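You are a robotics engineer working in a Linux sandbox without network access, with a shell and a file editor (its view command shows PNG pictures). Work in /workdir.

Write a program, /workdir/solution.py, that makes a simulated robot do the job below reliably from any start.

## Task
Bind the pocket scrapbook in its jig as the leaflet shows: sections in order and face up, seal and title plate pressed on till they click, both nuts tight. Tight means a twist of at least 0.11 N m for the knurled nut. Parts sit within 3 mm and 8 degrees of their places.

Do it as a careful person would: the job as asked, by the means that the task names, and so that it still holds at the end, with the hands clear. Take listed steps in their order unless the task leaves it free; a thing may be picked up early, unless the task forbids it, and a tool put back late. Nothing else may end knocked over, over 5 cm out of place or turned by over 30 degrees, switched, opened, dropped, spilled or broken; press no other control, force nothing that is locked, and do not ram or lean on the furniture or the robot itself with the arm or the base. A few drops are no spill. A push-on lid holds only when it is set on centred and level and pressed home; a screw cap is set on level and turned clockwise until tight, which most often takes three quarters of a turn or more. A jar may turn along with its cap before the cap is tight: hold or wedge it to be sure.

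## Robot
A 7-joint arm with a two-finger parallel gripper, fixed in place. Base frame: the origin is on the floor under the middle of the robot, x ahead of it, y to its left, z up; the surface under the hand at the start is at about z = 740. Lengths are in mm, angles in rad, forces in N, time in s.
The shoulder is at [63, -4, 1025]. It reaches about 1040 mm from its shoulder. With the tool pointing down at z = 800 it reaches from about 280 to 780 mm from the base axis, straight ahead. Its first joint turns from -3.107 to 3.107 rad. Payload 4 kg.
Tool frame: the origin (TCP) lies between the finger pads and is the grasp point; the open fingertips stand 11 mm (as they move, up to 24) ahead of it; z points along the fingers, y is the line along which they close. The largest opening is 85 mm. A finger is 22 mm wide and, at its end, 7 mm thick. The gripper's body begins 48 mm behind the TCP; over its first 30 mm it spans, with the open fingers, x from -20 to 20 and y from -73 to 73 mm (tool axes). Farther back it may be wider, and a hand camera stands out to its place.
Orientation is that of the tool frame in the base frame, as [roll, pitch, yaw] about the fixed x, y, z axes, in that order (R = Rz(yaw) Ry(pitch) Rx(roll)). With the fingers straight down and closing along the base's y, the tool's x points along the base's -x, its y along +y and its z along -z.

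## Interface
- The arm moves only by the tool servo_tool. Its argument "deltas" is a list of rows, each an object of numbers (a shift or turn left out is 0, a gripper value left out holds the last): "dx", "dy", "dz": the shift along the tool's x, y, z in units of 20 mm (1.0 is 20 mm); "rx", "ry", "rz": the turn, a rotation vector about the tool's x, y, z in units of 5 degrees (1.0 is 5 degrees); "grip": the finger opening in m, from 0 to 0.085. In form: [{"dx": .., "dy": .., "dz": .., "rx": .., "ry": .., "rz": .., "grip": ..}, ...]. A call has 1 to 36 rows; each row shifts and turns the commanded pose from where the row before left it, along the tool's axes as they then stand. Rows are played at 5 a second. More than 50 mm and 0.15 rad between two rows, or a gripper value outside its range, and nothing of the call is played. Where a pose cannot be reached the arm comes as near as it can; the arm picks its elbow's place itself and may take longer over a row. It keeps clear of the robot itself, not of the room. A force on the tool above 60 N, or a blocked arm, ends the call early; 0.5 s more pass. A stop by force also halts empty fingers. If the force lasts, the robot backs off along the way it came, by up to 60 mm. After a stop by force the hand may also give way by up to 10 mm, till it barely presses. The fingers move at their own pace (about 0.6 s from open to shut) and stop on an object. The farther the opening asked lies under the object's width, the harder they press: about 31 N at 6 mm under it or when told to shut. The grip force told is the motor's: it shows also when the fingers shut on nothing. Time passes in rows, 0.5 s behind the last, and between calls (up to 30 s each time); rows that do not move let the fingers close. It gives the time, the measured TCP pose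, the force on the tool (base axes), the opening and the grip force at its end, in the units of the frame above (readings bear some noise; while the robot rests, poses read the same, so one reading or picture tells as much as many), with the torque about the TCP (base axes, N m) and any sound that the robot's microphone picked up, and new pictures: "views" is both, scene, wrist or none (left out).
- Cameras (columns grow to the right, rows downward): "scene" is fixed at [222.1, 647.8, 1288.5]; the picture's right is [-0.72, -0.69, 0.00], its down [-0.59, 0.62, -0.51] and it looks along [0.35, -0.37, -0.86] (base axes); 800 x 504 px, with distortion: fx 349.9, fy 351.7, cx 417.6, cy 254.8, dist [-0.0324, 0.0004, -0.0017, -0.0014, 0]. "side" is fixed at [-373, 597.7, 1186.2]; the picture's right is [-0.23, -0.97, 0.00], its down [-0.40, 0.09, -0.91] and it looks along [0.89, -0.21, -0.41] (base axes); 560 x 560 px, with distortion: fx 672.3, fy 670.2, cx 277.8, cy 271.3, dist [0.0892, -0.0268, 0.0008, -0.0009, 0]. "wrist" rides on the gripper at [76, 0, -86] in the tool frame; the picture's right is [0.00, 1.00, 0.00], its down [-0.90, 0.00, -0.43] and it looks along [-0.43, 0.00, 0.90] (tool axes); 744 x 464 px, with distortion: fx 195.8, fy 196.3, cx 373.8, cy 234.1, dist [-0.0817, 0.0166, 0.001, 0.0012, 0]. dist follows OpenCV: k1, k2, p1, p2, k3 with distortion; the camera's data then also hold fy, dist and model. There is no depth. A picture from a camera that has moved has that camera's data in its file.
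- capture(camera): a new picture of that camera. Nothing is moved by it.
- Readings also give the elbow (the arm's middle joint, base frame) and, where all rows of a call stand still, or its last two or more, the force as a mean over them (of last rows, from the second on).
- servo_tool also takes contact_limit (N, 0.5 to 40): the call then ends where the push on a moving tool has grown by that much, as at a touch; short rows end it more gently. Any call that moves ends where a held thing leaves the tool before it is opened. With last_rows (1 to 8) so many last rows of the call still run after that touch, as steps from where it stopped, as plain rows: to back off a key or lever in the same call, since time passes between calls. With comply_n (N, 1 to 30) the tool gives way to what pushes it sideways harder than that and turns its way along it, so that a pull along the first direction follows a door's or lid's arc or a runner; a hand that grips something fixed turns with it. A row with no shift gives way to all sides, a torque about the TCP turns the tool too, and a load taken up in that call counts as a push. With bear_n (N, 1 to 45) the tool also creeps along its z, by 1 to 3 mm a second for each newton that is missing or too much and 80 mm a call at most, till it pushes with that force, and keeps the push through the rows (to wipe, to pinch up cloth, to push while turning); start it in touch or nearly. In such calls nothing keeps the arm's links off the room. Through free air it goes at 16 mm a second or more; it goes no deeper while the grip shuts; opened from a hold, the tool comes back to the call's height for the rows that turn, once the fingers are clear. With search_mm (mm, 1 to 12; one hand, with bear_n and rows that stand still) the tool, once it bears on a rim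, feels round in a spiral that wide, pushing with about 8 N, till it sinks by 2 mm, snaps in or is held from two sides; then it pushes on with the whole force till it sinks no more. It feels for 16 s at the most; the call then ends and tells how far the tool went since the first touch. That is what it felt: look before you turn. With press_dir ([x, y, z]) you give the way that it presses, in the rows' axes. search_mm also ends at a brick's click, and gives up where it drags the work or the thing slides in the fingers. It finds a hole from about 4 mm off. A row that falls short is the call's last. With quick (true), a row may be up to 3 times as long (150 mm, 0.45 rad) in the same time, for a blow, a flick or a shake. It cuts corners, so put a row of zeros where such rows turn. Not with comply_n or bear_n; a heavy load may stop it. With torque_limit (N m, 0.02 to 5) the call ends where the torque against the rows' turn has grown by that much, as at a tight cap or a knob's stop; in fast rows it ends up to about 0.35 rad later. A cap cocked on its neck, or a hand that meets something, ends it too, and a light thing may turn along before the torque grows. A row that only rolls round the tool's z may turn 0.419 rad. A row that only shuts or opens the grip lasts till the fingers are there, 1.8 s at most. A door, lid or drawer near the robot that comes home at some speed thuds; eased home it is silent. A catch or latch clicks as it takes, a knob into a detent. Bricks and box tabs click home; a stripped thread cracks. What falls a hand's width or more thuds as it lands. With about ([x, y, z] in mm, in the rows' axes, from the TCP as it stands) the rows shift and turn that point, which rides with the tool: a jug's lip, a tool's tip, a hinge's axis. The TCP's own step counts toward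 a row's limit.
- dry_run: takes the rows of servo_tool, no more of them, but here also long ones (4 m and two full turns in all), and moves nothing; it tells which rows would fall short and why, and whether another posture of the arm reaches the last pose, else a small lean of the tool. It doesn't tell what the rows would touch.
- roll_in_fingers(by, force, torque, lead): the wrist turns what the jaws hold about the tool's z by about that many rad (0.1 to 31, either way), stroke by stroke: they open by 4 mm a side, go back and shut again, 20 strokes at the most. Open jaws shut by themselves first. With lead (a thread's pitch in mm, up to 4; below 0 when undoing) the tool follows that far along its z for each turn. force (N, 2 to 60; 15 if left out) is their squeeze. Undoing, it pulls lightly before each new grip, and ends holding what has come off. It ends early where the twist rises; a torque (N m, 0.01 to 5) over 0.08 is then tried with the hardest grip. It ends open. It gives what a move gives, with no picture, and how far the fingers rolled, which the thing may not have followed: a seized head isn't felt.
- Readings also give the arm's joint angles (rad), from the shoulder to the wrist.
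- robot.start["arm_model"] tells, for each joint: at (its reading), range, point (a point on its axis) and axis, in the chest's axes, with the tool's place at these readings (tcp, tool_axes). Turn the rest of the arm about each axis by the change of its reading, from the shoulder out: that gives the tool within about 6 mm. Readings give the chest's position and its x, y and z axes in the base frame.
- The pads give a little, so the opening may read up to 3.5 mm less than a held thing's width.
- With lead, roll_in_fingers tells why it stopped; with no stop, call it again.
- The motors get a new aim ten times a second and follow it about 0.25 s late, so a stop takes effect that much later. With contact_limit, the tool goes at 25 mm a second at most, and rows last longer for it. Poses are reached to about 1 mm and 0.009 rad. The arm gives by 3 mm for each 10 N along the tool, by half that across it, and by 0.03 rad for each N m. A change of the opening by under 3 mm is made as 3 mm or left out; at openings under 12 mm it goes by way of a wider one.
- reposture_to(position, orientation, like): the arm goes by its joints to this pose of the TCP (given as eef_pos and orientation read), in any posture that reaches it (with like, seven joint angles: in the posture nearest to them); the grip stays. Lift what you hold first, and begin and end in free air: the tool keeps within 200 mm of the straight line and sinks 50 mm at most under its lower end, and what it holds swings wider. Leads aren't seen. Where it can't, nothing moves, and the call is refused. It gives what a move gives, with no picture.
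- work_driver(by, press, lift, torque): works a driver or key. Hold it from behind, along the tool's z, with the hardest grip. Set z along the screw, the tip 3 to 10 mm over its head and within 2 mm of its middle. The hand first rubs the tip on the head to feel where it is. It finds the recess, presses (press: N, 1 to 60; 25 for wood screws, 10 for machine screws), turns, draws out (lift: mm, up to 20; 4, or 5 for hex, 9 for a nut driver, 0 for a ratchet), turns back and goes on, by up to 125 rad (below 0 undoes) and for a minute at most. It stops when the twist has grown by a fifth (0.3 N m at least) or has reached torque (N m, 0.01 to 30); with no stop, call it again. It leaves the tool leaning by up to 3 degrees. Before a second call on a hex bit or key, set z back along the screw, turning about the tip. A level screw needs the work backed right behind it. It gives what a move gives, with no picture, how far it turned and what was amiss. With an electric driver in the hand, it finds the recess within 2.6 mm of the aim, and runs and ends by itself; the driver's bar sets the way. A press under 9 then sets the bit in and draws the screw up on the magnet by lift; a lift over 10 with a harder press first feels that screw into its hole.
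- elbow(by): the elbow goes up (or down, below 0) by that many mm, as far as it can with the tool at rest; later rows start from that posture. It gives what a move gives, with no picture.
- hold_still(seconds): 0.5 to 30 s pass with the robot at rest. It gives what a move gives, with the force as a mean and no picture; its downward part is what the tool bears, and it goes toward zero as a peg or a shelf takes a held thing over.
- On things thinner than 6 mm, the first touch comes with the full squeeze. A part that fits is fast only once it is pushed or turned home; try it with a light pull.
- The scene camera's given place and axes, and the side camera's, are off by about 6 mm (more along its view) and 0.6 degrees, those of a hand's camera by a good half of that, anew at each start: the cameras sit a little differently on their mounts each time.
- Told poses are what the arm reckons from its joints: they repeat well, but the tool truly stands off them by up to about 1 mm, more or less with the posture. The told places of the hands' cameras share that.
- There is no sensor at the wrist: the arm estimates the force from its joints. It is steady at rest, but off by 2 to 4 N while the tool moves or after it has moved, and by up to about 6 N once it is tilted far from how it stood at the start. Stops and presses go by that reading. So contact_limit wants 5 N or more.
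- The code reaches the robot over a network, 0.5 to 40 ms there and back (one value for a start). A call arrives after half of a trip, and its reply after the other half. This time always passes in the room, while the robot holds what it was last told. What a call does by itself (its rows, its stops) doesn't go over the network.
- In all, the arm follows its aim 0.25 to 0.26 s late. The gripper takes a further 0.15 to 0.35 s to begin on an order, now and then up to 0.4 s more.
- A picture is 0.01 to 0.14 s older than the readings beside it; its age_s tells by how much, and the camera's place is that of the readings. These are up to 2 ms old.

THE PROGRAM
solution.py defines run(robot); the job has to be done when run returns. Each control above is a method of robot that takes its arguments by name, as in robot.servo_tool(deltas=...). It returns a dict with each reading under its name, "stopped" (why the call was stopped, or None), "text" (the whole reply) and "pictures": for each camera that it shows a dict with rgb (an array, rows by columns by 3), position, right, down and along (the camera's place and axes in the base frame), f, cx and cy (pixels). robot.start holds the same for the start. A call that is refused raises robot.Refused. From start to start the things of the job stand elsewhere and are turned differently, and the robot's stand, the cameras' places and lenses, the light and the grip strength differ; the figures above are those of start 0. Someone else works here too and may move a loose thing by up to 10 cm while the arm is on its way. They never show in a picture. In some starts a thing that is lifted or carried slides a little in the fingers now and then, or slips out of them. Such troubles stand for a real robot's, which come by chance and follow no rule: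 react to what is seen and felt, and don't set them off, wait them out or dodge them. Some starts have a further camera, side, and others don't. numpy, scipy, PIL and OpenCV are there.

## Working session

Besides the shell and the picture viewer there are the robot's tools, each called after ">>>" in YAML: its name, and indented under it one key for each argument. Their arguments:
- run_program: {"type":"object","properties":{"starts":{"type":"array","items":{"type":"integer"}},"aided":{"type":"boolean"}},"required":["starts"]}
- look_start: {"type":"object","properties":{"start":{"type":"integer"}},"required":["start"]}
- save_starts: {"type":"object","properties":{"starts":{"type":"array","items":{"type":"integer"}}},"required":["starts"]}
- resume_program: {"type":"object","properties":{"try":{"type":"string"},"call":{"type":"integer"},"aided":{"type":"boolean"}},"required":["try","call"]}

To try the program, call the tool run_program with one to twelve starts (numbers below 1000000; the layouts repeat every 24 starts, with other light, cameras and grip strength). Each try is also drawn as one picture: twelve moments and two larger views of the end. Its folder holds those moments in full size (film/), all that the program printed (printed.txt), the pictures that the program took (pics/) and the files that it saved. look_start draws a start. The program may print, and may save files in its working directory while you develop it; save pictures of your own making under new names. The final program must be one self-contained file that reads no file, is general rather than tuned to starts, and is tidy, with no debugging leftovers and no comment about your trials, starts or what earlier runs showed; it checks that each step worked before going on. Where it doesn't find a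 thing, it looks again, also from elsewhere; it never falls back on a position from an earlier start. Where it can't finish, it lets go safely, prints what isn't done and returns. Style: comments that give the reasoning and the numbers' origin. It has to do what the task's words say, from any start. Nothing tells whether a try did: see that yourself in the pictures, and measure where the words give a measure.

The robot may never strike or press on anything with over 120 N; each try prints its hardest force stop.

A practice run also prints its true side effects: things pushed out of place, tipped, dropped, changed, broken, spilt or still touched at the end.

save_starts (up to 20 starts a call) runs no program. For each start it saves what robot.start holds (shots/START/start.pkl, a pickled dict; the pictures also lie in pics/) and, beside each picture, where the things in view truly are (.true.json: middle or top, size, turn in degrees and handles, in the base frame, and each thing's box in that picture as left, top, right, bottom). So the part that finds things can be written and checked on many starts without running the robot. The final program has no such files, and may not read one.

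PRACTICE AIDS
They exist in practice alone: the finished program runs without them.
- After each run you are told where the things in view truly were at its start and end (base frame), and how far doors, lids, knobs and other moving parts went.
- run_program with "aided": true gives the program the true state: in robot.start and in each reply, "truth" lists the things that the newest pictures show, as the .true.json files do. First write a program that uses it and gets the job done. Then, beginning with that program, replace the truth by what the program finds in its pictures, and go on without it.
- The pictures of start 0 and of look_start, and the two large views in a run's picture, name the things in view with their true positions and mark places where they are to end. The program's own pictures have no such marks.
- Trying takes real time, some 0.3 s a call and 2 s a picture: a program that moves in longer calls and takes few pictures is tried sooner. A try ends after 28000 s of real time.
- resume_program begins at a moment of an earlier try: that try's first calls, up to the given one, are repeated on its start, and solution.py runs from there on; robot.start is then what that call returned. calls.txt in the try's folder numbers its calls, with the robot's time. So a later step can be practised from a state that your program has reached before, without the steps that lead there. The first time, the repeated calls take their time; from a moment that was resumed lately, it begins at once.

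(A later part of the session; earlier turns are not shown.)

```bash
cd /workdir; cat src/40_book.py src/50_stock.py
```

```text
# ---------------------------------------------------------------- the book in its jig

class Book:
    """pose is the middle of the back cover's underside; it has 0.6 mm of play in the jig."""

    def __init__(self, pose):
        self.pose = pose
        self.layers = []  # what lies on the posts, from the back cover up
        self.emblems = []
        self.nuts = []  # the posts that have one

    @property
    def top(self):
        return sum(part.thick for part in self.layers)

    def stand_at(self, pose):
        self.pose = Pose.level(at_height(pose.p, JIG_TOP), pose.yaw)

    def seat(self, part):
        """Where the part goes next."""
        place = POSTS[len(self.nuts), :2] if part is NUT else part.place
        return self.pose @ Pose((*place, self.top + part.thick))

    def height_at(self, points, margin=0.0):
        """The top of the jig or the book, widened by margin, under each point; 0 beside them."""
        x, y, _ = np.moveaxis(self.pose.local(points), -1, 0)
        wide, long = np.abs(x) - margin, np.abs(y) - margin
        tops = [JIG_TOP * ((wide < 50) & (long < 75)),
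                (JIG_TOP + BRACKET_HEIGHT) * ((wide < 37) & (long < 63) & (np.abs(y) + margin > 36))]
        if self.layers:
            boards = sum(part.thick for part in self.layers if part is not STRIP)
            tops.append((JIG_TOP + boards) * ((wide < 28) & (long < 54)))
            tops += [(JIG_TOP + boards + part.thick) * (np.abs(x - part.place[0]) < part.half[0] + margin)
                     * (np.abs(y - part.place[1]) < part.half[1] + margin)
                     for part in self.emblems + [STRIP] * (STRIP in self.layers)]
            tops += [(JIG_TOP + POST_HEIGHT) * (np.hypot(x - px, y - py) < margin + (8 if k < len(self.nuts) else 2.5))
                     for k, (px, py, _) in enumerate(POSTS)]
        return np.max(tops, 0)

    def stack_shape(self, eye):
        """The posts count most; what lies on them may be half a millimetre off."""
        outlines = [posts_shape(eye, self.top + 1, POST_HEIGHT - 5)]
        for layer in range(len(self.layers) - 1 - (self.layers[-1] is STRIP), len(self.layers)):
            part = self.layers[layer]
            origin = np.array([*part.place, sum(p.thick for p in self.layers[:layer + 1])])
            rim = part.board(eye - origin) if part is BACK else rectangle(part.half).upper_rim(eye - origin)
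            outlines.append(rim.moved(origin, 0.4))
        return joined(outlines)

    def shape(self, eye):
        """The book with as much of the jig as it doesn't hide."""
        jig = jig_shape(eye)
        if not self.layers:
            return jig
        middles = jig.points.mean(1)
        sight = (eye - middles) / (eye[2] - middles[:, 2:])
        passing = middles + sight * (np.linspace(6, max(self.top, 6), 8)[:, None, None] - middles[:, 2:])
        hidden = ((np.abs(passing[..., 0]) < 29) & (np.abs(passing[..., 1]) < 55)).any(0)
        return jig.only(~hidden).moved(0, 0.15) + self.stack_shape(eye)

    def fit(self, views, guess):
        return Fit(views, self.shape, guess, (3, 3, 0.7, 0.001, 0.001, 0.05))

    def bears_out(self, fit):
        """Whether a fit shows the book about where it was. Stray edges give a support of 0.35 at the most."""
        return fit.support > 0.5 and alike(fit.pose, self.pose, 3.5, 0.04)

    def search(self, views):
        """The best fit within 200 mm of where it stood."""
        outlines = [(JIG_PLATE + JIG_BRACKETS if self.top < 15 else JIG_PLATE, 1.0)]
        outlines += [(rectangle(BACK.half), self.top)] * bool(self.layers)
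        guesses, yaws = [self.pose], self.pose.yaw + half_turn(3) - math.pi / 2
        for view, (outline, height) in itertools.product(views, outlines):
            plan = Plan(view, at_height(self.pose.p, JIG_TOP + height), 270, 1.3)
            guesses += [pose.at_height(JIG_TOP) for pose in plan.matches(outline, yaws, 0.2, 25, 4)]
        fits = [Fit(views, self.shape, guess, (5, 5, 0.7, 0.001, 0.001, 0.1), (8, 5, 3, 2, 1.5)) for guess in guesses]
        return max(fits, key=lambda fit: fit.support * min(fit.shown, 0.7))

    def left_jig(self, views):
        """The jig's own pose if the book has left its brackets, otherwise None. Between them the two agree to 2 mm."""
        guesses, yaws = [self.pose], self.pose.yaw + half_turn(3) - math.pi / 2
        views = [view.without(self.pose(box_corners((-28, 28), (-54, 54), (0, self.top)))) for view in views]
        for view in views:
            guesses += Plan(view, self.pose.p, 140, 1.3).matches(JIG_PLATE, yaws, 0.15, 15, 3)
        fits = [Fit(views, jig_shape, guess, (5, 5, 0.7, 0.001, 0.001, 0.1), (8, 5, 3, 2, 1.5)) for guess in guesses]
        jig = max(fits, key=lambda fit: fit.support ** 2 * min(fit.shown, 0.5))
        return jig.pose if jig.support > 0.6 and not alike(jig.pose, self.pose, 4, 0.05) else None

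    def on_posts(self, part, pose):
        """Whether the posts go through the holes of a board at this pose."""
        seat, own = self.seat(part), POSTS - (*part.place, 0)
        return all(level_gap(hole, post) < 3 for hole, post in zip(part.nearest(pose, seat)(own), seat(own)))

    def explains(self, part, pose, eye):
        """Whether what looks like a loose part at this pose, seen from eye, is rather the jig or the book."""
        under = pose(part.underside())
        if (self.height_at(under, -4) - under[:, 2]).max() > 6:
            return True
        if pose.p[2] < min(self.height_at(pose.p, -3), JIG_TOP + self.top) - 2:
            return True
        top = JIG_TOP + self.top
        if part in (NUT, *NUT.upset):
            sight = [self.pose.local(pose.along_sight(eye, z).p) for z in np.linspace(top, JIG_TOP + POST_HEIGHT, 4)]
            # A nut that is screwed on looks, with the strip's end behind it, like a tipped one beside the post.
            return any(level_gap(point, post) < (20 if k < len(self.nuts) else 9)
                       for point in sight for k, post in enumerate(POSTS))
        return (isinstance(part, Section) and level_gap(pose.along_sight(eye, top).p, self.pose.p) < 8
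                and pose.p[2] < top + 2.5)


# ---------------------------------------------------------------- the loose parts on the table

# What is known to be free, in the jig's frame: the table goes on some way beyond the racks at either side, and
# the leaflet leans back from about 170 mm behind the jig.
RACKS_END, FREE_SIDE, FREE_FRONT, FREE_BACK = 330.0, 410.0, -185.0, 170.0
RACK_SLOTS = box_corners((-88, 0, 88), (-70, 70), (0,))  # each row lies on two rails, 39 mm off its middle


def table_colour(view, jig):
    """The bare table's colour, which stands for the light and the camera's colour cast."""
    rgb, seen, _ = view.plan(Pose(at_height(jig.p, TABLE), jig.R), (380, 170), 2.0)
    rgb = cv2.GaussianBlur(rgb, (0, 0), 1)
    rough = cv2.GaussianBlur(np.abs(cv2.Laplacian(rgb.mean(-1), cv2.CV_32F)), (0, 0), 2)
    high, low = rgb.max(-1), rgb.min(-1)
    return np.median(rgb[seen & (high < 235) & (low > 0.68 * high) & (rough < np.percentile(rough[seen], 40))], 0)


def looks(view, pose, table):
    """What tells the boards apart, and how far this picture can be trusted with it (0 to 1).

    Pale paper burns out in full light, so only the shadiest third of the margin and of the page is used.
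    """
    rgb, seen, points = view.plan(pose, (24, 49), 1.0)
    x, y, _ = np.moveaxis(pose.local(points), -1, 0)
    margin, page = seen & (x < -13) & (np.abs(np.abs(y) - 35) > 6), seen & (x > -8)
    if margin.sum() < 150 or page.sum() < 600:
        return np.zeros(len(LOOKS_SPREAD)), 0.0
    colour = np.log((np.clip(rgb, 0, 255) + 8) / (table + 8)).astype(np.float32)

    def blurred(region, mm):
        mask = np.repeat(region[..., None], 3, -1).astype(np.float32)
        return cv2.GaussianBlur(colour * mask, (0, 0), mm) / (cv2.GaussianBlur(mask, (0, 0), mm) + 1e-6)

    def shadiest(region, mm):
        light = blurred(region, mm).mean(-1)
        return region & (light <= np.percentile(light[region], 35))

    shady_margin, shady_page = shadiest(margin, 2), shadiest(page, 10)
    paper = np.median(colour[shady_margin], 0)
    printing = (colour - blurred(page, 4))[shady_page]
    strength = np.sqrt((printing ** 2).mean()) + 0.002
    ink, hues = printing.mean(1) / strength, (printing[:, ::2] - printing[:, 1:2]) / strength
    features = np.r_[paper[::2] - paper[1], paper.mean(), hues.std(0), ink @ hues / len(ink),
                     (ink ** 3).mean() / (ink.std() + 0.01) ** 3, math.log(strength)]
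    white = (rgb[shady_page].min(-1) > 240).mean()
    clipped = np.mean([(rgb[region].max(-1) > 250).mean() for region in (shady_margin, shady_page)])
    near = min(1.0, 200 / np.linalg.norm(view.camera.p - pose.p))
    return features, (1 - white) * (1 - 0.7 * clipped) * near ** 2


# Each board's looks run from the first row, in shade, to the second, in glare. Columns: the paper's red and blue
# against its green, and its lightness; how much the print varies in red and blue; how these go with its darkness;
# how sparse the print is, and how strong. All but the sparseness stem from logarithms of the colours.
LOOKS = np.array([
    [(0.06, 0.03, -0.26, 0.43, 0.18, -0.07, -0.05, -1.02, -2.29),  # road map
     (0.03, 0.10, 0.47, 0.96, 0.30, -0.23, -0.17, -2.08, -3.33)],
    [(1.06, -0.37, -0.68, 0.72, 0.29, -0.62, 0.24, -0.42, -1.33),  # marbled
     (0.44, -0.11, 0.09, 0.73, 0.38, -0.60, 0.30, -0.82, -2.38)],
    [(-0.26, -0.26, -0.61, 0.58, 0.33, -0.15, 0.24, -1.69, -2.67),  # ledger
     (-0.20, -0.11, 0.33, 1.33, 0.14, -0.81, 0.05, -2.02, -3.23)],
    [(0.23, -1.25, -0.38, 0.13, 0.71, -0.10, 0.51, -1.33, -1.73),  # bus ticket
     (-0.03, -0.08, 0.40, 0.35, 0.47, -0.26, 0.42, -1.44, -2.48)],
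    [(0.29, 0.41, -0.78, 0.53, 0.42, 0.10, -0.27, -0.18, -1.76),  # postage
     (0.17, 0.33, 0.34, 0.68, 0.42, 0.51, -0.33, -1.29, -1.90)],
    [(0.12, -0.16, 0.01, 0.08, 0.17, -0.05, 0.13, -3.75, -2.52),  # music
     (0.01, 0.09, 0.38, 0.28, 0.82, -0.22, 0.63, -2.80, -2.00)],
    [(-0.48, 0.27, -0.39, 0.52, 0.25, 0.42, -0.17, -1.10, -2.00),  # blue patterned
     (-0.30, 0.13, 0.40, 1.21, 0.20, 0.85, -0.12, -1.63, -3.08)],
    [(0.56, -0.92, -0.38, 0.59, 1.26, -0.15, 0.36, -3.59, -1.84),  # moth
     (0.08, -0.20, 0.25, 0.32, 0.61, -0.20, 0.21, -3.68, -2.05)],
    [(0.10, -0.06, -1.06, 0.21, 0.26, -0.05, 0.10, -1.58, -2.54),  # dictionary
     (0.05, 0.05, 0.20, 0.11, 0.12, -0.02, 0.01, -2.17, -3.06)],
    [(0.44, 0.11, -0.12, 0.42, 0.46, -0.12, 0.28, -2.86, -2.40),  # shell
     (0.02, 0.11, 0.44, 0.57, 0.53, -0.49, 0.38, -3.09, -2.84)],
    [(-0.23, -0.10, -1.27, 0.12, 0.23, -0.05, 0.20, -0.85, -1.58),  # front cover
     (-0.20, -0.08, -0.78, 0.21, 0.67, -0.19, 0.55, -1.17, -1.42)],
])
LOOKS_SPREAD = np.array((0.04, 0.05, 0.29, 0.06, 0.08, 0.05, 0.06, 0.51, 0.34))


def misfit(features):
    """For each board, how unlike it these looks are. One stray feature counts for little."""
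    offset, span = (features - LOOKS[:, 0]) / LOOKS_SPREAD, (LOOKS[:, 1] - LOOKS[:, 0]) / LOOKS_SPREAD
    glare = np.clip((offset * span).sum(-1) / (span ** 2).sum(-1), -0.15, 1.15)
    return 3 * np.log1p((offset - glare[:, None] * span) ** 2 / 5).sum(-1)


MOST_DOUBT = 25.0  # true sightings stay under 20
CLEAR_LEAD = 12.0  # of a naming over the next best; good pictures give 15 to 60


class Track:
    """A thing seen on the table, and what all its pictures say."""

    def __init__(self, pose):
        self.pose, self.quality = pose, 0.0
        self.strikes = 0  # close looks and grips that didn't bear it out
        self.failed = []  # tool poses and openings with which it wasn't seen or couldn't be taken
        # Until a picture shows its print, it is a poor likeness of every board.
        self.misfits, self.weight = np.full(len(BOARDS), 1.2), 0.1

    def learn(self, features, weight):
        # The best pictures count far more than the many from afar.
        self.misfits, self.weight = self.misfits + weight ** 2 * misfit(features), self.weight + weight ** 2

    def doubt(self, part):
        doubt = 20 * (1 - self.quality) + 5 * self.strikes
        if part in BOARDS:  # what it is more like some other board counts twice
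            doubt += (2 * self.misfits[BOARDS.index(part)] - self.misfits.min()) / self.weight
        return doubt


class Stock:
    """The parts that still lie about. The boards share one list, and are told apart all together."""

    def __init__(self, book, table):
        self.book, self.table = book, table
        self.layout = book.pose  # where the jig stood at first, which tells where the table is free
        self.boards = []
        self.others = {form: [] for part in (BACK, PLATE, SEAL, STRIP, NUT, *BOARDS) for form in (part, *part.upset)
                       if form not in BOARDS}
        self.last_seen = None  # the last pose of the part in work, if it is no longer where it was laid out
        self.disturbed = set()  # parts that the jaws have closed on, or that were sought in vain
        self.bare = []  # free points of the table
        self.racks = []
        self.tray, self.stand = [], []  # the tops of the emblems' tray and of the strip's stand, once these are seen

    def tracks(self, part):
        return self.others.get(part, self.boards)

    def note(self, view, part, centre, half, rests):
        """Searches a picture for parts of this kind, and returns the tracks of those seen."""
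        seen, eye = [], view.camera.p
        aimed_at = [track for track in self.tracks(part) if level_gap(track.pose.p, centre) < 10]
        fits = part.sightings(view, centre, half, rests, [track.pose for track in aimed_at], bool(self.last_seen))
        for fit in part.distinct([fit for fit in fits if self.possible(part, fit.pose, eye)], eye):
            features, weight = looks(view, fit.pose, self.table) if part in BOARDS else (None, 0.0)

            def same(track):
                contrary = weight and weight * (misfit(features)[track.misfits.argmin()] - misfit(features).min())
                return (level_gap(track.pose.p, fit.pose.p) < part.spacing and track not in seen
                        and (alike(track.pose, fit.pose, 6, 0.1) or contrary < 4))

            track = next(filter(same, self.tracks(part)), None)
            if track is None:
                if self.off_table(view, part, fit.pose):
                    continue
                track = Track(self.last_seen or self.layout)
                self.tracks(part).append(track)
            if track in aimed_at or fit.quality > track.quality:
                track.pose, track.quality = part.nearest(fit.pose, track.pose), max(track.quality, fit.quality)
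            if weight:
                track.learn(features, weight * fit.quality)
            seen.append(track)
        return seen

    def possible(self, part, pose, eye):
        """Only the book is high enough to prop a part up steeply, or far over the racks. A small part lies on it or not."""
        if isinstance(part, Overturned):  # from afar, a faint print passes for none, and so does the gap beside it
            for board, track in self.named(BOARDS[0]).items():
                gap = level_gap(pose.along_sight(eye, track.pose.p[2]).p, track.pose.p)
                if part not in board.upset and gap < (10 if pose.p[2] > track.pose.p[2] + 2 else 50):
                    return False
        prop = self.book.height_at(pose.p, 2 if part.small else max(part.half))
        if part.small:
            highest = max(prop, RAILS) + part.thick + 8
        else:
            highest = JIG_TOP + POST_HEIGHT + 15 if prop else RAILS + 25
        return (TABLE - 5 < pose.p[2] < highest and pose.tilt < (1.3 if prop else 0.45)
                and not self.book.explains(part, pose, eye))

    def doubts(self, part):
        """The wanted parts of this kind, and a row of doubts for each: about every track, then about having none."""
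        wanted = [board for board in BOARDS if board not in self.book.layers] if part in BOARDS else [part]
        rows = [[track.doubt(p) for track in self.tracks(part)] + [MOST_DOUBT] * len(wanted) for p in wanted]
        return wanted, np.array(rows, ndmin=2)

    def named(self, part):
        """The track of each part of this kind that has one."""
        tracks, (wanted, doubts) = self.tracks(part), self.doubts(part)
        return {p: tracks[column] for p, column in zip(wanted, linear_sum_assignment(doubts)[1]) if column < len(tracks)}

    def unclear(self):
        """The tracks that would get other names, or lose theirs, at little cost."""
        doubts, tracks = self.doubts(BOARDS[0])[1], set()
        rows, columns = linear_sum_assignment(doubts)
        for row, column in zip(rows, columns):
            changed = doubts.copy()
            changed[row, column if column < len(self.boards) else slice(len(self.boards), None)] = 1e3
            others = linear_sum_assignment(changed)[1]
            if changed[rows, others].sum() - doubts[rows, columns].sum() < CLEAR_LEAD or column >= len(self.boards):
                tracks.update(columns[columns != others], others[columns != others])
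        return [track for k, track in enumerate(self.boards) if k in tracks]

    def likeliest(self, part):
        """The form in which the part most likely lies, and its track; None if it has none."""
        found = [(form, track) for form in (part, *part.upset) if (track := self.named(form).get(form))]
        rarity = 10 if part in BOARDS else 5  # a board seldom turns over as it falls
        return min(found, key=lambda pair: pair[1].doubt(pair[0]) + rarity * (pair[0] is not part), default=None)

    def lying(self):
        """All parts that are known to lie about, with their tracks."""
        loose = [part for part in (BACK, PLATE, SEAL, STRIP) if part not in self.book.layers + self.book.emblems]
        pairs = [*self.named(BOARDS[0]).items(), *filter(None, map(self.likeliest, loose)),
                 *((form, track) for form in (NUT, *NUT.upset) for track in self.tracks(form))]
        return [(part, track) for part, track in pairs if track.strikes < 2]

    def blocks(self, without):
        """The tops of the racks, stands and parts, as poses and half sizes, but for the part seen at one place."""
        floors = [(rack.at_height(RACK_FLOOR), (122, 123)) for rack in self.racks]
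        rails = [(rack.at_height(RAILS) @ Pose((0, y, 0)), (120, 4)) for rack in self.racks for y in (-109, -31, 31, 109)]
        parts = [(track.pose, part.half) for part, track in self.lying() if level_gap(track.pose.p, without) > 8]
        return floors + rails + self.tray + self.stand + parts

    def put(self, part, track, pose):
        track.pose, track.strikes, track.failed = pose, 0, []
        self.tracks(part).append(track)

    def forget(self, part, track):
        self.tracks(part).remove(track)
        if isinstance(part, Overturned):  # its outline has been noted as a board's, too
            self.boards[:] = [other for other in self.boards if level_gap(other.pose.p, track.pose.p) > 10]

    def start_over(self, part):
        """Drops the tracks that were given up, so that a new search judges those places afresh."""
        self.disturbed.add(part)
        for form in (part, *part.upset):
            self.tracks(form)[:] = [track for track in self.tracks(form) if track.strikes < 2]

    def note_tray(self, plate):
        """A title plate that lies as it was laid out tells where the tray is. The seal is on it, the same way up."""
        if not self.last_seen and abs(plate.p[2] - PLATE.thick - RAILS) < 1.5:
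            self.others[SEAL] = [Track(plate @ Pose((-64, 0, SEAL.thick - PLATE.thick)))]
            self.tray = [((plate @ Pose((-32, 0, 0))).at_height(TRAY), (50, 23))]

    def note_stand(self, strip):
        """The strip is laid out across the two rails of its stand, which are wider than itself."""
        if STRIP not in self.disturbed and STRIP.resting(strip) == RAILS + STRIP.thick:
            top = Pose.level(at_height(strip.p, RAILS), strip.yaw)
            self.stand = [(top.at_height(RACK_FLOOR), (15, 27)), *((top @ Pose((0, y, 0)), (15, 4)) for y in (-23, 23))]

    def note_racks(self):
        """Each of the two racks stands where its slots suit the most boards."""
        points, self.racks = np.array([track.pose.p for track in self.named(BOARDS[0]).values()]), []
        while len(points) >= 3:
            racks = [Pose.level(point, self.layout.yaw + yaw) @ Pose(-slot)
                     for point, slot, yaw in itertools.product(points, RACK_SLOTS, np.arange(-0.9, 0.9, 0.01))]
            gaps = np.array([np.linalg.norm((rack(RACK_SLOTS)[:, None] - points)[..., :2], axis=-1).min(0) for rack in racks])
            chosen = np.minimum(gaps, 8).sum(1).argmin()
            if (gaps[chosen] < 8).sum() < 3:
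                return
            self.racks.append(racks[chosen])
            points = points[gaps[chosen] >= 8]

    def table_top(self, view, centre, half):
        """Points at the table's height round centre, and how far (mm) each lies inside the bare table."""
        plan = Plan(view, at_height(centre, TABLE), half, 2.0)
        hue = np.log(cv2.GaussianBlur(np.maximum(plan.rgb, 0), (0, 0), 1.5) + 8) - np.log(self.table + 8)
        bare = plan.seen & (plan.steepness < 0.05) & (np.ptp(hue, axis=-1) < 0.2)
        room = plan.step * cv2.distanceTransform(np.pad(bare, 1).astype(np.uint8), cv2.DIST_L2, 5)[1:-1, 1:-1]
        # The leaflet, a wall and the floor are as plain as the table, but don't join up with what lies round the racks.
        patches = cv2.connectedComponents((room > 3).astype(np.uint8))[1]
        x, y, _ = np.moveaxis(self.layout.local(plan.points), -1, 0)
        round_racks = (room > 3) & (np.abs(x) < RACKS_END) & (FREE_FRONT + 35 < y) & (y < FREE_BACK)
        return plan.points, room * np.isin(patches, patches[round_racks])

    def note_bare(self, view):
        """Notes points of the table, between the racks' front and back, with room for a board."""
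        points, room = (grid[::10, ::10] for grid in self.table_top(view, view.camera.p, 480))
        self.bare += [point for point in points[room > 64] if np.all(np.abs(self.layout.local(point)[:2]) < (560, 130))]

    def off_table(self, view, part, pose):
        """Whether this is on the leaflet or beyond the table's edge: so far out, a real part has the table round it."""
        if FREE_FRONT < self.layout.local(pose.p)[1] < FREE_BACK:
            return False
        foot = pose.along_sight(view.camera.p, TABLE).p
        points, room = self.table_top(view, foot, 300)
        return (room[np.abs(np.linalg.norm(points - foot, axis=-1) - max(part.half) - 13) < 8] > 0).mean() < 0.25
```

```bash
cd /workdir; sed -n 1,450p src/60_job.py
```

```text
# ---------------------------------------------------------------- the job

OVER_POSTS = JIG_TOP + POST_HEIGHT + 14  # the height at which the empty fingers cross the table
# Places for the TCP in the jig's frame. From 150 mm up the camera shows 300 mm to either side, and from 110 mm
# before the TCP to 185 mm behind it.
RACK_LOOKOUTS = [(-215, -120, 150), (-215, 10, 150), (215, 10, 150), (215, -120, 150)]
LOOKOUTS = [(0, -130, 150), (0, 50, 150), (-270, 50, 160), (-290, -130, 160), (250, -130, 150), (250, 50, 150),
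            (0, -60, 230), (-300, -40, 230)]
# From lower down the hand shades what the light burns out.
LOW_LOOKOUTS = [(x, y, 105) for y, way in ((-190, 1), (-70, -1), (50, 1)) for x in range(-340, 341, 136)[::way]]
FIRST_LOOK = {BACK: (-215, -120, 0), PLATE: (0, -130, 0), SEAL: (0, -130, 0)}  # where the kit lays them out
# Sideways shifts (mm) for further tries at a seat, a little under the 1.3 mm that the posts' cones take up.
# Along the jaws comes first, since they centre a part across.
NUDGES = [(0, 0, 0), (0, 0, 0), (0, -1.1, 0), (0, 1.1, 0), (-1.1, 0, 0), (1.1, 0, 0)]
# The same for a nut, in the tool's axes.
NUT_NUDGES = [0 * UP] + [mm * heading(math.radians(degrees)) for mm, turns in (
    (1.3, (0, 180, 90, 270)), (2.2, (0, 180, 45, 225, 135, 315, 90, 270))) for degrees in turns]
TIGHT = 0.11  # N m
NUT_TORQUE = 1.55 * TIGHT
NUT_PITCH = 1.0  # mm a turn
GATE = 165.0  # mm from its seat, a carried part is clear of the book even if that was moved by 100 mm


class Job:
    def __init__(self, robot):
        self.arm = Arm(robot)
        self.book = self.stock = None
        self.grasp = self.track = None  # the grasp in use, and what was known of the held part
        self.held = self.seen = None  # that part's pose in the tool frame, and its pose as the camera shows it
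        self.spin = 0.0  # of its seat
        self.searched = []  # the places from which the part in work has been looked for
        self.dragged = []  # the pose that a part had before each drag, and the way that it was drawn
        self.book_views = []  # of the book as it is now
        self.wary = True  # whether pictures past the held part are believed when they don't show the book

    # ------------------------------------------------------------ getting about

    def travel(self, goal, **options):
        """With empty fingers: up, across above the posts, and down."""
        tips = box_corners((-FINGER_HALF, FINGER_HALF), (-45, 45), (fingertip(0),))
        corners = [pose.shifted(max(OVER_POSTS - pose(tips)[:, 2].min(), 0) * UP) for pose in (self.arm.aim, goal)]
        if options and corners[0].p[2] > self.arm.aim.p[2] + 10:  # the fingers move only once they are clear
            self.arm.move(corners[0])
        self.arm.move(*corners, goal, **options)

    def lowest(self, tool):
        """The least height of the TCP at which the hand and its load pass this place."""
        part = self.grasp.part
        points = tool(np.vstack([hand_points(round(self.arm.opening)), self.held(part.underside())]))
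        # A small part can't tip far. It goes lower over the table, so as not to tumble away if it falls.
        over_table = RAILS + (12 if part.small else Section.thick + Section.sag)
        floor = np.maximum(self.book.height_at(points, part.sag / 4) + part.sag, over_table)
        return tool.p[2] + (floor - points[:, 2]).max()

    def carry(self, goal):
        """Takes the held part straight to the goal, low over the table and in steps over the book."""
        start = self.arm.aim
        floor = min(start.p[2], goal.p[2])
        corners = [start.at_height(max(self.lowest(start), floor))] * 2
        poses = [corners[-1]] + between(corners[-1], goal, 4.0)
        for before, after in zip(poses, poses[1:]):
            old, new = corners[-1].p[2], max(self.lowest(after), floor)
            if abs(new - old) > 2:  # the arm cuts a step's upper corner unless it rests there
                corners += [(before if new > old else after).at_height(z) for z in (old, max(old, new), new)]
        self.arm.move(*corners, goal.at_height(corners[-1].p[2]), goal)

    def look_from(self, place):
        layout = self.stock.layout if self.stock else self.book.pose
        self.travel(Pose(layout(place), downward(layout.yaw + math.pi / 2)), grip=0)
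        return self.arm.look()

    def lookout(self, point, offset=(0, 0, 0)):
        """The place that has the camera 190 mm over the point, so that the fingers hide nothing."""
        x, y, z = self.stock.layout.local(point) + offset
        return x, min(y - 70, 90), max(z, 0) + 100

    def look_closely(self, point, offset=(0, 0, 0)):
        return self.look_from(self.lookout(point, offset))

    # ------------------------------------------------------------ finding the jig

    def jig_guesses(self, views):
        """Likely poses of the jig, best first. Its y points away from the robot, as the leaflet shows it."""
        fits = []
        for view in views:
            plan = Plan(view, at_height(view.camera.p, JIG_TOP + BRACKET_HEIGHT), 650, 2.0)
            flat = JIG_BRACKETS + JIG_PLATE
            fits += [(plan.score(flat, pose), pose) for pose in plan.matches(flat, half_turn(4), 0.3, 40, 3)]
        poses = [Pose.level(at_height(pose.p, JIG_TOP), pose.yaw) for _, pose in sorted(fits, key=lambda f: -f[0])]
        return [pose.spun(math.pi * (pose.local(SHOULDER)[1] > 0)) for pose in poses
                if 300 < level_gap(pose.p, SHOULDER) < REACH]

    def find_jig(self):
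        arm = self.arm
        home, views = arm.pose.p, [View(arm.robot.capture(camera="scene")["pictures"]["scene"]), arm.look()]
        for roll in (None, 0.0, 1.6, -1.6):
            if roll is not None:
                arm.straighten(home)
                self.travel(Pose(arm.aim.p, downward(bearing(home - SHOULDER) + roll)))
                views = [arm.look()]
            for guess in self.jig_guesses(views)[:2]:
                arm.straighten(guess.p)  # the arm may start with its elbow swung out, or too near a wall to roll there
                self.book = Book(guess)
                high = self.look_from((0, -60, 200))
                for pose in self.jig_guesses([high])[:1]:
                    if self.calibrate(pose, high):
                        self.stock = Stock(self.book, table_colour(high, self.book.pose))
                        self.stock.note_bare(high)
                        return
        raise Setback("the jig is not in sight")

    def calibrate(self, guess, high):
        """Pictures of the jig from several sides and heights give both its pose and the camera's true mount."""
        fit = Fit([high], jig_shape, guess, (10, 10, 15, 0.002, 0.002, 0.1), (8, 5, 3, 2, 1.5))
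        if fit.support < 0.5:
            return False
        away, views = bearing(guess.p - SHOULDER), [high]
        for degrees, height in ((90, 105), (30, 105), (-30, 105), (-90, 105), (-90, 40), (30, 40)):
            self.travel(Pose(guess.p + height * UP, downward(away + math.radians(degrees))), grip=70 * (height < 50))
            views.append(self.arm.look())
        fit = Fit(views, jig_shape, guess, (10, 10, 0.1, 0.002, 0.002, 0.1), (12, 8, 5, 3, 2, 1.5), np.zeros(6))
        if fit.support < 0.5:
            return False
        self.arm.mount = fit.mount
        self.book.stand_at(fit.pose)
        return True

    # ------------------------------------------------------------ finding parts

    def rests(self, part):
        """The heights that a part may lie on."""
        rests = [TABLE, RAILS] if part is not BACK else [TABLE + 1, RAILS, RAILS + 10]  # it may lie aslant
        if part.perches and self.stock.last_seen and level_gap(self.stock.last_seen.p, self.book.pose.p) < 130:
            rests += list(np.arange(JIG_TOP + self.book.top, JIG_TOP - 5, -12))
            rests += [JIG_TOP + (self.book.top + POST_HEIGHT) / 2] * (not part.small)  # propped on the posts
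        return rests

    def survey_boards(self):
        """Sees every board from close by, and again from other sides while it isn't clear which is which."""
        stock = self.stock
        for place in RACK_LOOKOUTS:
            view = self.look_from(place)
            stock.note(view, BOARDS[0], view.camera.p, 260, [RAILS])
            stock.note_bare(view)
        tracks = stock.named(BOARDS[0]).values()
        for offset in ((0, 0, 0), (-30, 25, 0), (30, 25, 0), (0, 55, 0)):  # the hand's shadow moves along
            for track in sorted(tracks, key=lambda track: -stock.layout.local(track.pose.p)[0]):
                view = self.look_closely(track.pose.p, offset)
                track.strikes += track not in stock.note(view, BOARDS[0], track.pose.p, 130, [RAILS])
            tracks = stock.unclear()
        view = self.look_from(LOOKOUTS[0])
        stock.note(view, PLATE, stock.layout(FIRST_LOOK[PLATE]), 100, [RAILS])
        stock.note_racks()
        for track in stock.named(PLATE).values():
            stock.note_tray(track.pose)

    def find(self, part):
        """The part's form and track. If it has none, looks round where it was last, then all over the table."""
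        stock, last = self.stock, self.stock.last_seen
        start = last.p if last else stock.layout(FIRST_LOOK.get(part, (0, 50, 0)))
        places = [self.lookout(start, offset) for offset in ((0, 0, 0), (-60, -25, 0), (60, 25, 0)) if last]
        places += sorted(LOOKOUTS, key=lambda place: level_gap(stock.layout(place), start) + 3 * place[2]) + LOW_LOOKOUTS
        for place in places:
            if place not in self.searched and not stock.likeliest(part):
                self.searched.append(place)
                view = self.look_from(place)
                for form in (part, *part.upset) if part in stock.disturbed else (part,):
                    stock.note(view, form, view.camera.p, 1.8 * min(place[2], 160), self.rests(form))
        if not stock.likeliest(part):
            self.searched, stock.last_seen = [], last or Pose(start, stock.layout.R)
            stock.start_over(part)
            raise Missing(f"the {part.name} is not in sight")
        return stock.likeliest(part)

    # ------------------------------------------------------------ taking and setting down

    def plan(self, part, track):
        """A grasp for the part; None if there is none, or if three have failed where it lies."""
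        if part is STRIP:
            self.stock.note_stand(track.pose)
        relief = Relief(self.stock, track.pose.p)
        return choose_grasp(part, track.pose, self.stock, relief, track.failed) if len(track.failed) < 3 else None

    def glimpse(self, part, track, grasp):
        """A picture from the start of the grasp's way in, if that bears the track out. Otherwise it counts against it."""
        stock, planned, view = self.stock, track.pose, None
        try:
            if grasp:
                self.travel(grasp.way_in(planned)[0], grip=grasp.opening)
            picture = self.arm.look() if grasp else self.look_closely(planned.p)
            if track in stock.note(picture, part, planned.p, 130, [planned.p[2] - part.thick]):
                view = picture
        finally:  # also where the hand didn't get there
            if view is None:
                track.strikes += 2
                track.failed += [(grasp.over(planned), grasp.opening)] if grasp else []
                stock.last_seen = stock.last_seen or planned
        return view

    def close_in(self, wanted):
        """Comes to 30 mm over the part with a grasp for it. It is looked at anew, for it may have been moved."""
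        arm, stock = self.arm, self.stock
        for _ in range(12):
            part, track = self.find(wanted)
            planned, grasp = track.pose, self.plan(part, track)
            views = [self.glimpse(part, track, grasp)]
            if views[0] is None:
                continue
            if stock.likeliest(wanted) != (part, track) or not alike(track.pose, planned, 6, 0.12):
                continue
            if grasp:
                arm.move(grasp.over(track.pose, 30))
            views.append(arm.look() if grasp else self.look_closely(planned.p, (45, 20, -15)))
            fit = part.locate(views, track.pose)
            track.pose = fit.pose
            if part.small:  # its height is told poorly, but it can't lie under the floor of a rack or of the tray
                floor = min(Relief(stock, fit.pose.p).at(fit.pose.p), TRAY)
                track.pose = fit.pose = fit.pose.along_sight(views[0].camera.p, max(fit.pose.p[2], floor + part.thick))
            if part in BOARDS:
                track.learn(*looks(views[1], fit.pose, stock.table))
            final = self.plan(part, track)
            # A false grip on the book, or a false drag, would do harm, so these take a surer fit.
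            harmless = final and self.book.height_at(fit.pose.p) < JIG_TOP + 6
            if stock.last_seen and part.wrong_side(views, fit.pose):
                track.strikes += 2
            elif fit.quality < part.least + (0 if harmless else 0.18):
                track.strikes += 1
            elif stock.likeliest(wanted) != (part, track):
                continue
            elif not final:
                self.drag(part, track)
            else:
                if not alike(final.over(fit.pose, 30), arm.aim, 25, 0.3):
                    self.travel(final.way_in(fit.pose)[0], grip=final.opening)
                arm.move(final.over(fit.pose, 30), grip=final.opening)
                return track, final
        raise Setback(f"found no way to take the {wanted.name}")

    def reach_down(self, track, grasp):
        """Lowers the open fingers round the part. False if they land on something too high for a grip."""
        arm, part = self.arm, grasp.part
        arm.settle(grasp.over(track.pose, grasp.stroke + 8), within=0.8)
        growth = fingertip(grasp.width) - fingertip(grasp.opening)  # the fingers reach farther as they shut
        # Pictures tell heights only to 3 mm, so fingertips that may end just over something feel for it.
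        beyond = 11 if part.small else (growth + 8) * (grasp.cover < 6 or bool(self.stock.last_seen))
        if part in (PLATE, SEAL) and part not in self.stock.disturbed:
            beyond = 0  # its stand is narrower than itself
        touched = arm.feel(grasp.over(track.pose, -beyond), step=3 if beyond else 5)
        height = track.pose.local(arm.pose.p)[2] - grasp.tool.p[2] + growth  # at which shut fingers would touch
        if part.small:
            if touched and height + grasp.room > 4.5:
                return False
            track.pose = track.pose.shifted(touched * (height + grasp.room) * UP)
            arm.move(grasp.over(track.pose))
        elif touched or beyond:
            if touched and height > grasp.cover:
                return False
            arm.move(grasp.over(track.pose, touched * max(height + 0.5, min(grasp.room - 4, 0))))
        return True

    def grip_on(self, track, grasp):
        """Shuts the fingers on the part that they stand over. False if they don't get round it."""
        arm = self.arm
        track.failed.append((grasp.over(track.pose), grasp.opening))
        if self.reach_down(track, grasp):
            arm.grip(grasp.width - 10)
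            if max(grasp.width - 3.5, 1) < arm.opening < grasp.part.width + 2:
                return True
            arm.grip(grasp.opening)
            self.stock.disturbed.add(grasp.part)  # it may have rolled over between the jaws
        arm.move(grasp.over(track.pose, 40), step=15)
        return False

    def lift(self, track, grasp):
        arm, stock, part = self.arm, self.stock, grasp.part
        self.searched = []
        self.grasp, self.track, self.held = grasp, track, arm.pose.inverse() @ track.pose
        self.held.p[1] = grasp.tool.inverse().p[1]  # the jaws centre it
        self.seen = self.held
        stock.forget(part, track)
        if part is PLATE and part not in stock.disturbed:
            stock.note_tray(track.pose)
        stock.disturbed.add(part)
        self.check_hold(arm.look(), first=True)
        arm.move(arm.aim.at_height(max(self.lowest(arm.aim), arm.aim.p[2] + 8)), step=10)

    def take(self, part):
        for _ in range(8):
            track, grasp = self.close_in(part)
            if self.grip_on(track, grasp):
                return self.lift(track, grasp)
        track.strikes += 1
        raise Setback(f"the fingers don't get round the {part.name}")

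    def holding(self):
        return self.grasp is not None and self.arm.opening > self.grasp.width - 6

    def check_hold(self, view, first=False):
        """Sees how the part sits in the fingers. True if it has slid along them or turned between them."""
        arm, part = self.arm, self.grasp.part
        if not self.holding():
            raise Setback(f"the {part.name} has left the fingers")
        before, pads = arm.pose @ self.seen, self.seen.local((0, 0, fingertip(part.width) - 8))
        fit = steady = part.fit([view], before, JUST_GRIPPED if first else UNMOVED, NEARBY[not first:])
        for gain in (0.15, 0.05):  # the second search goes on from where the first ended
            moved = part.in_jaws(view, before if fit is steady else fit.pose, self.grasp.side, pads)
            if moved.support < fit.support + gain:
                break
            fit = moved
        if fit.support < 0.4:
            if part.small or part.lean:  # the fingers shade or hide it, and it can't be far off while they hold it
                return False
            raise Setback(f"the {part.name} sits askew in the fingers")
        seen = arm.pose.inverse() @ fit.pose
        # The camera sees a held part from the side. A small one was better seen from above, before the grip.
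        if fit is not steady or (not part.small and (first or not alike(fit.pose, before, 1.0, 0.02))):
            self.held, self.seen = seen @ self.seen.inverse() @ self.held, seen
        elif first:
            self.seen = seen
        return not alike(fit.pose, before, 1.5, 0.03)

    def tool_for(self, pose):
        return pose @ self.held.inverse()

    def let_go(self):
        opening, self.grasp = self.grasp.opening, None
        self.arm.grip(opening)

    def spare_places(self):
        """Level poses for the held part with nothing near them: on the racks first, and the nearest first."""
        part, stock = self.grasp.part, self.stock
        rest = RAILS if part.half[1] > 40 else RACK_FLOOR  # a shorter part fits between a row's rails
        racks = [rack.at_height(rest + part.thick) @ Pose(slot) for rack in stock.racks for slot in RACK_SLOTS]
        table = [Pose.level(at_height(point, TABLE + part.thick), stock.layout.yaw) for point in stock.bare]
        taken = [track.pose.p for _, track in stock.lying()]
        for poses in (racks, table):
            for pose in sorted(poses, key=lambda pose: level_gap(pose.p, self.arm.pose.p)):
                if (all(level_gap(pose.p, point) > 75 for point in taken)
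                        and not self.book.height_at(pose(part.underside()), 20).any()):
                    yield pose

    def put_down(self, pose, back=Pose(0 * UP)):
        arm, tool = self.arm, self.tool_for(pose)
        self.carry(tool.at_height(max(self.lowest(tool), tool.p[2] + 5)))
        arm.feel(tool.shifted(-4 * UP), step=4)
        self.let_go()
        arm.move(arm.aim @ back, (arm.aim @ back).shifted(30 * UP), step=20)

    def set_aside(self):
        """Sets the held part down, best where an upright hand can take it to the book."""
        part, stock = self.grasp.part, self.stock
        spins = (0.0, math.pi) if len(part.spins) <= 2 else part.spins[::3]
        poses = (pose.spun(spin) for pose in self.spare_places() for spin in spins)
        poses = list(itertools.islice((pose for pose in poses if in_reach(self.tool_for(pose))
                                       and in_reach(self.tool_for(pose).shifted(30 * UP))), 150))
        # It may come to lie a little farther off than meant.
        farther = [pose.shifted(8 * unit(at_height(pose.p - SHOULDER, 0))) for pose in poses]
        handy = (pose for pose, far in zip(poses, farther) if choose_grasp(part, far, stock, Relief(stock, far.p), most=25))
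        pose = next(handy, poses[0] if poses else self.track.pose)
        self.put_down(pose)
        stock.put(part, self.track, pose)

    def fits_book(self):
        """Finds the turn of the held part's seat that the wrist can reach. False if the grip doesn't allow any."""
        part, seat = self.grasp.part, self.book.seat(self.grasp.part)
        spun = self.grasp.spin_for(seat)
        if spun is None:
            return False
        self.spin, tool = spun.yaw - seat.yaw, self.tool_for(spun)
        tips = spun.local(tool((0, 0, fingertip(part.width))))[2] + part.thick
        leans = np.degrees(np.abs(stance(tool)[1][:2]))
        return all(leans < (part.most_roll + 3, part.most_pitch + 4)) and (tips > -2 or not part.small)

    def fetch(self, part):
        """Gets the part into an upright hand, if need be by setting it down and taking it again."""
        for _ in range(4):
            if not self.grasp:
                self.take(part)
            if self.grasp.part is not part:
                self.set_right()
            elif self.fits_book():
                return
            else:
                self.set_aside()
        raise Setback(f"found no grip on the {part.name} that fits into the book")

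    def roomy_place(self, lean, *other_holds):
        """A pose for the held part at a spare place, turned by lean, that leaves the hand room with each hold."""
        part, opening = self.grasp.part, self.grasp.opening
        points = hand_points(opening)
        body = points[points[:, 2] < -40]
        for place in self.spare_places():
            relief, away = Relief(self.stock, place.p), bearing(place.p - SHOULDER)
            for degrees, sense in itertools.product(either_way(30, 60, 90, 120), (-1, 1)):
                R = turn((away + math.radians(degrees)) * UP) @ turn(sense * np.r_[lean, 0]) @ turn(-self.grasp.side * UP)
                pose = Pose(place.p, R).shifted(relief.depth(Pose(place.p, R)(part.corners())) * UP)
                if pose(part.corners())[:, 2].min() > RAILS + 1:  # it would lie on something else
                    continue
                tools = [pose @ hold for hold in (self.held.inverse(), *other_holds)]
                # The fingers may touch down. The body keeps 5 mm over all, and over the rim that the table may have.
                lift = max(0.0, *(max(relief.depth(tool(points)), relief.depth(tool(body)) + 5,
                                      RAILS + 5 - tool(body)[:, 2].min()) for tool in tools))
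                tools = [tool.shifted(lift * UP) for tool in tools]
                # A leaning part may fall the last bit, as it has to fall over anyway.
                if (lift < (17 if any(lean) else 1) and crowding(tools, opening, place.p, self.stock, 0) < 20
                        and all(in_reach(tool.shifted(rise * UP)) for tool in tools for rise in (0, 40))):
                    return pose.shifted(lift * UP)
        raise Setback(f"found no place to turn the {part.name}")

    def set_right(self):
        """Sets a part that has fallen the wrong way up down at such a lean that it falls the right way."""
        form, track = self.grasp.part, self.track
        if max(form.lean) > 1.3:  # over the table the hand leans by 1.3 rad at most, and by 0.7 toward its camera
            grasp, pose = Grasp(form, self.grasp.side, -40, 0, 0, form.slack), next(self.spare_places(), track.pose)
            grasp.keep_clear(pose, Relief(self.stock, pose.p))
            pose = self.roomy_place((0, 0), grasp.tool)
            self.put_down(pose)
            self.stock.put(form, track, pose)
            self.arm.move(grasp.over(pose, 30))
            if not self.grip_on(track, grasp):
                return
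            self.lift(track, grasp)
        # A board falls toward the hand, which has to draw back from under it.
        back = Pose(-max(form.half) * 1.7 * UP * isinstance(form, Overturned))
        pose = self.roomy_place(form.lean, self.held.inverse() @ back)
        self.put_down(pose, back)
        self.stock.last_seen = pose
        self.arm.rise(120)
        self.arm.straighten()

    def drag_ends(self, part, pose, relief):
        """The poses to which the part can slide without pushing anything, first those where it can be taken."""
        stock, ends, others = self.stock, [], []
        here = stock.layout.local(pose.p)[1]
        # As a last resort it may brush along an edge, which guides it.
        for eighth, (inset, cost) in itertools.product(range(8), ((2.5, 0), (max(0.3 * min(part.half), 5), 200))):
            way = heading(pose.yaw + eighth * math.pi / 4)
            if any(alike(pose, start, part.spacing / 2, 0.2) and way @ unit(tried) > 0.9 for start, tried in self.dragged):
                continue
            for end in list(relief.slide(part, pose, way, inset))[4::5]:
                if min(here - 15, -110) < stock.layout.local(end.p)[1] < max(here + 15, 130):  # well on the table
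                    ends.append((cost + level_gap(end.p, pose.p) + 30 * (eighth % 4 > 0) + 400 * end.tilt, end))
        for _, end in sorted(ends, key=lambda pair: pair[0]):
            if choose_grasp(part, end, stock, relief, most=90):
                yield end
            else:
                others.append(end)
        yield from sorted(others, key=lambda end: 400 * end.tilt + level_gap(end.p, SHOULDER) / 4)
```

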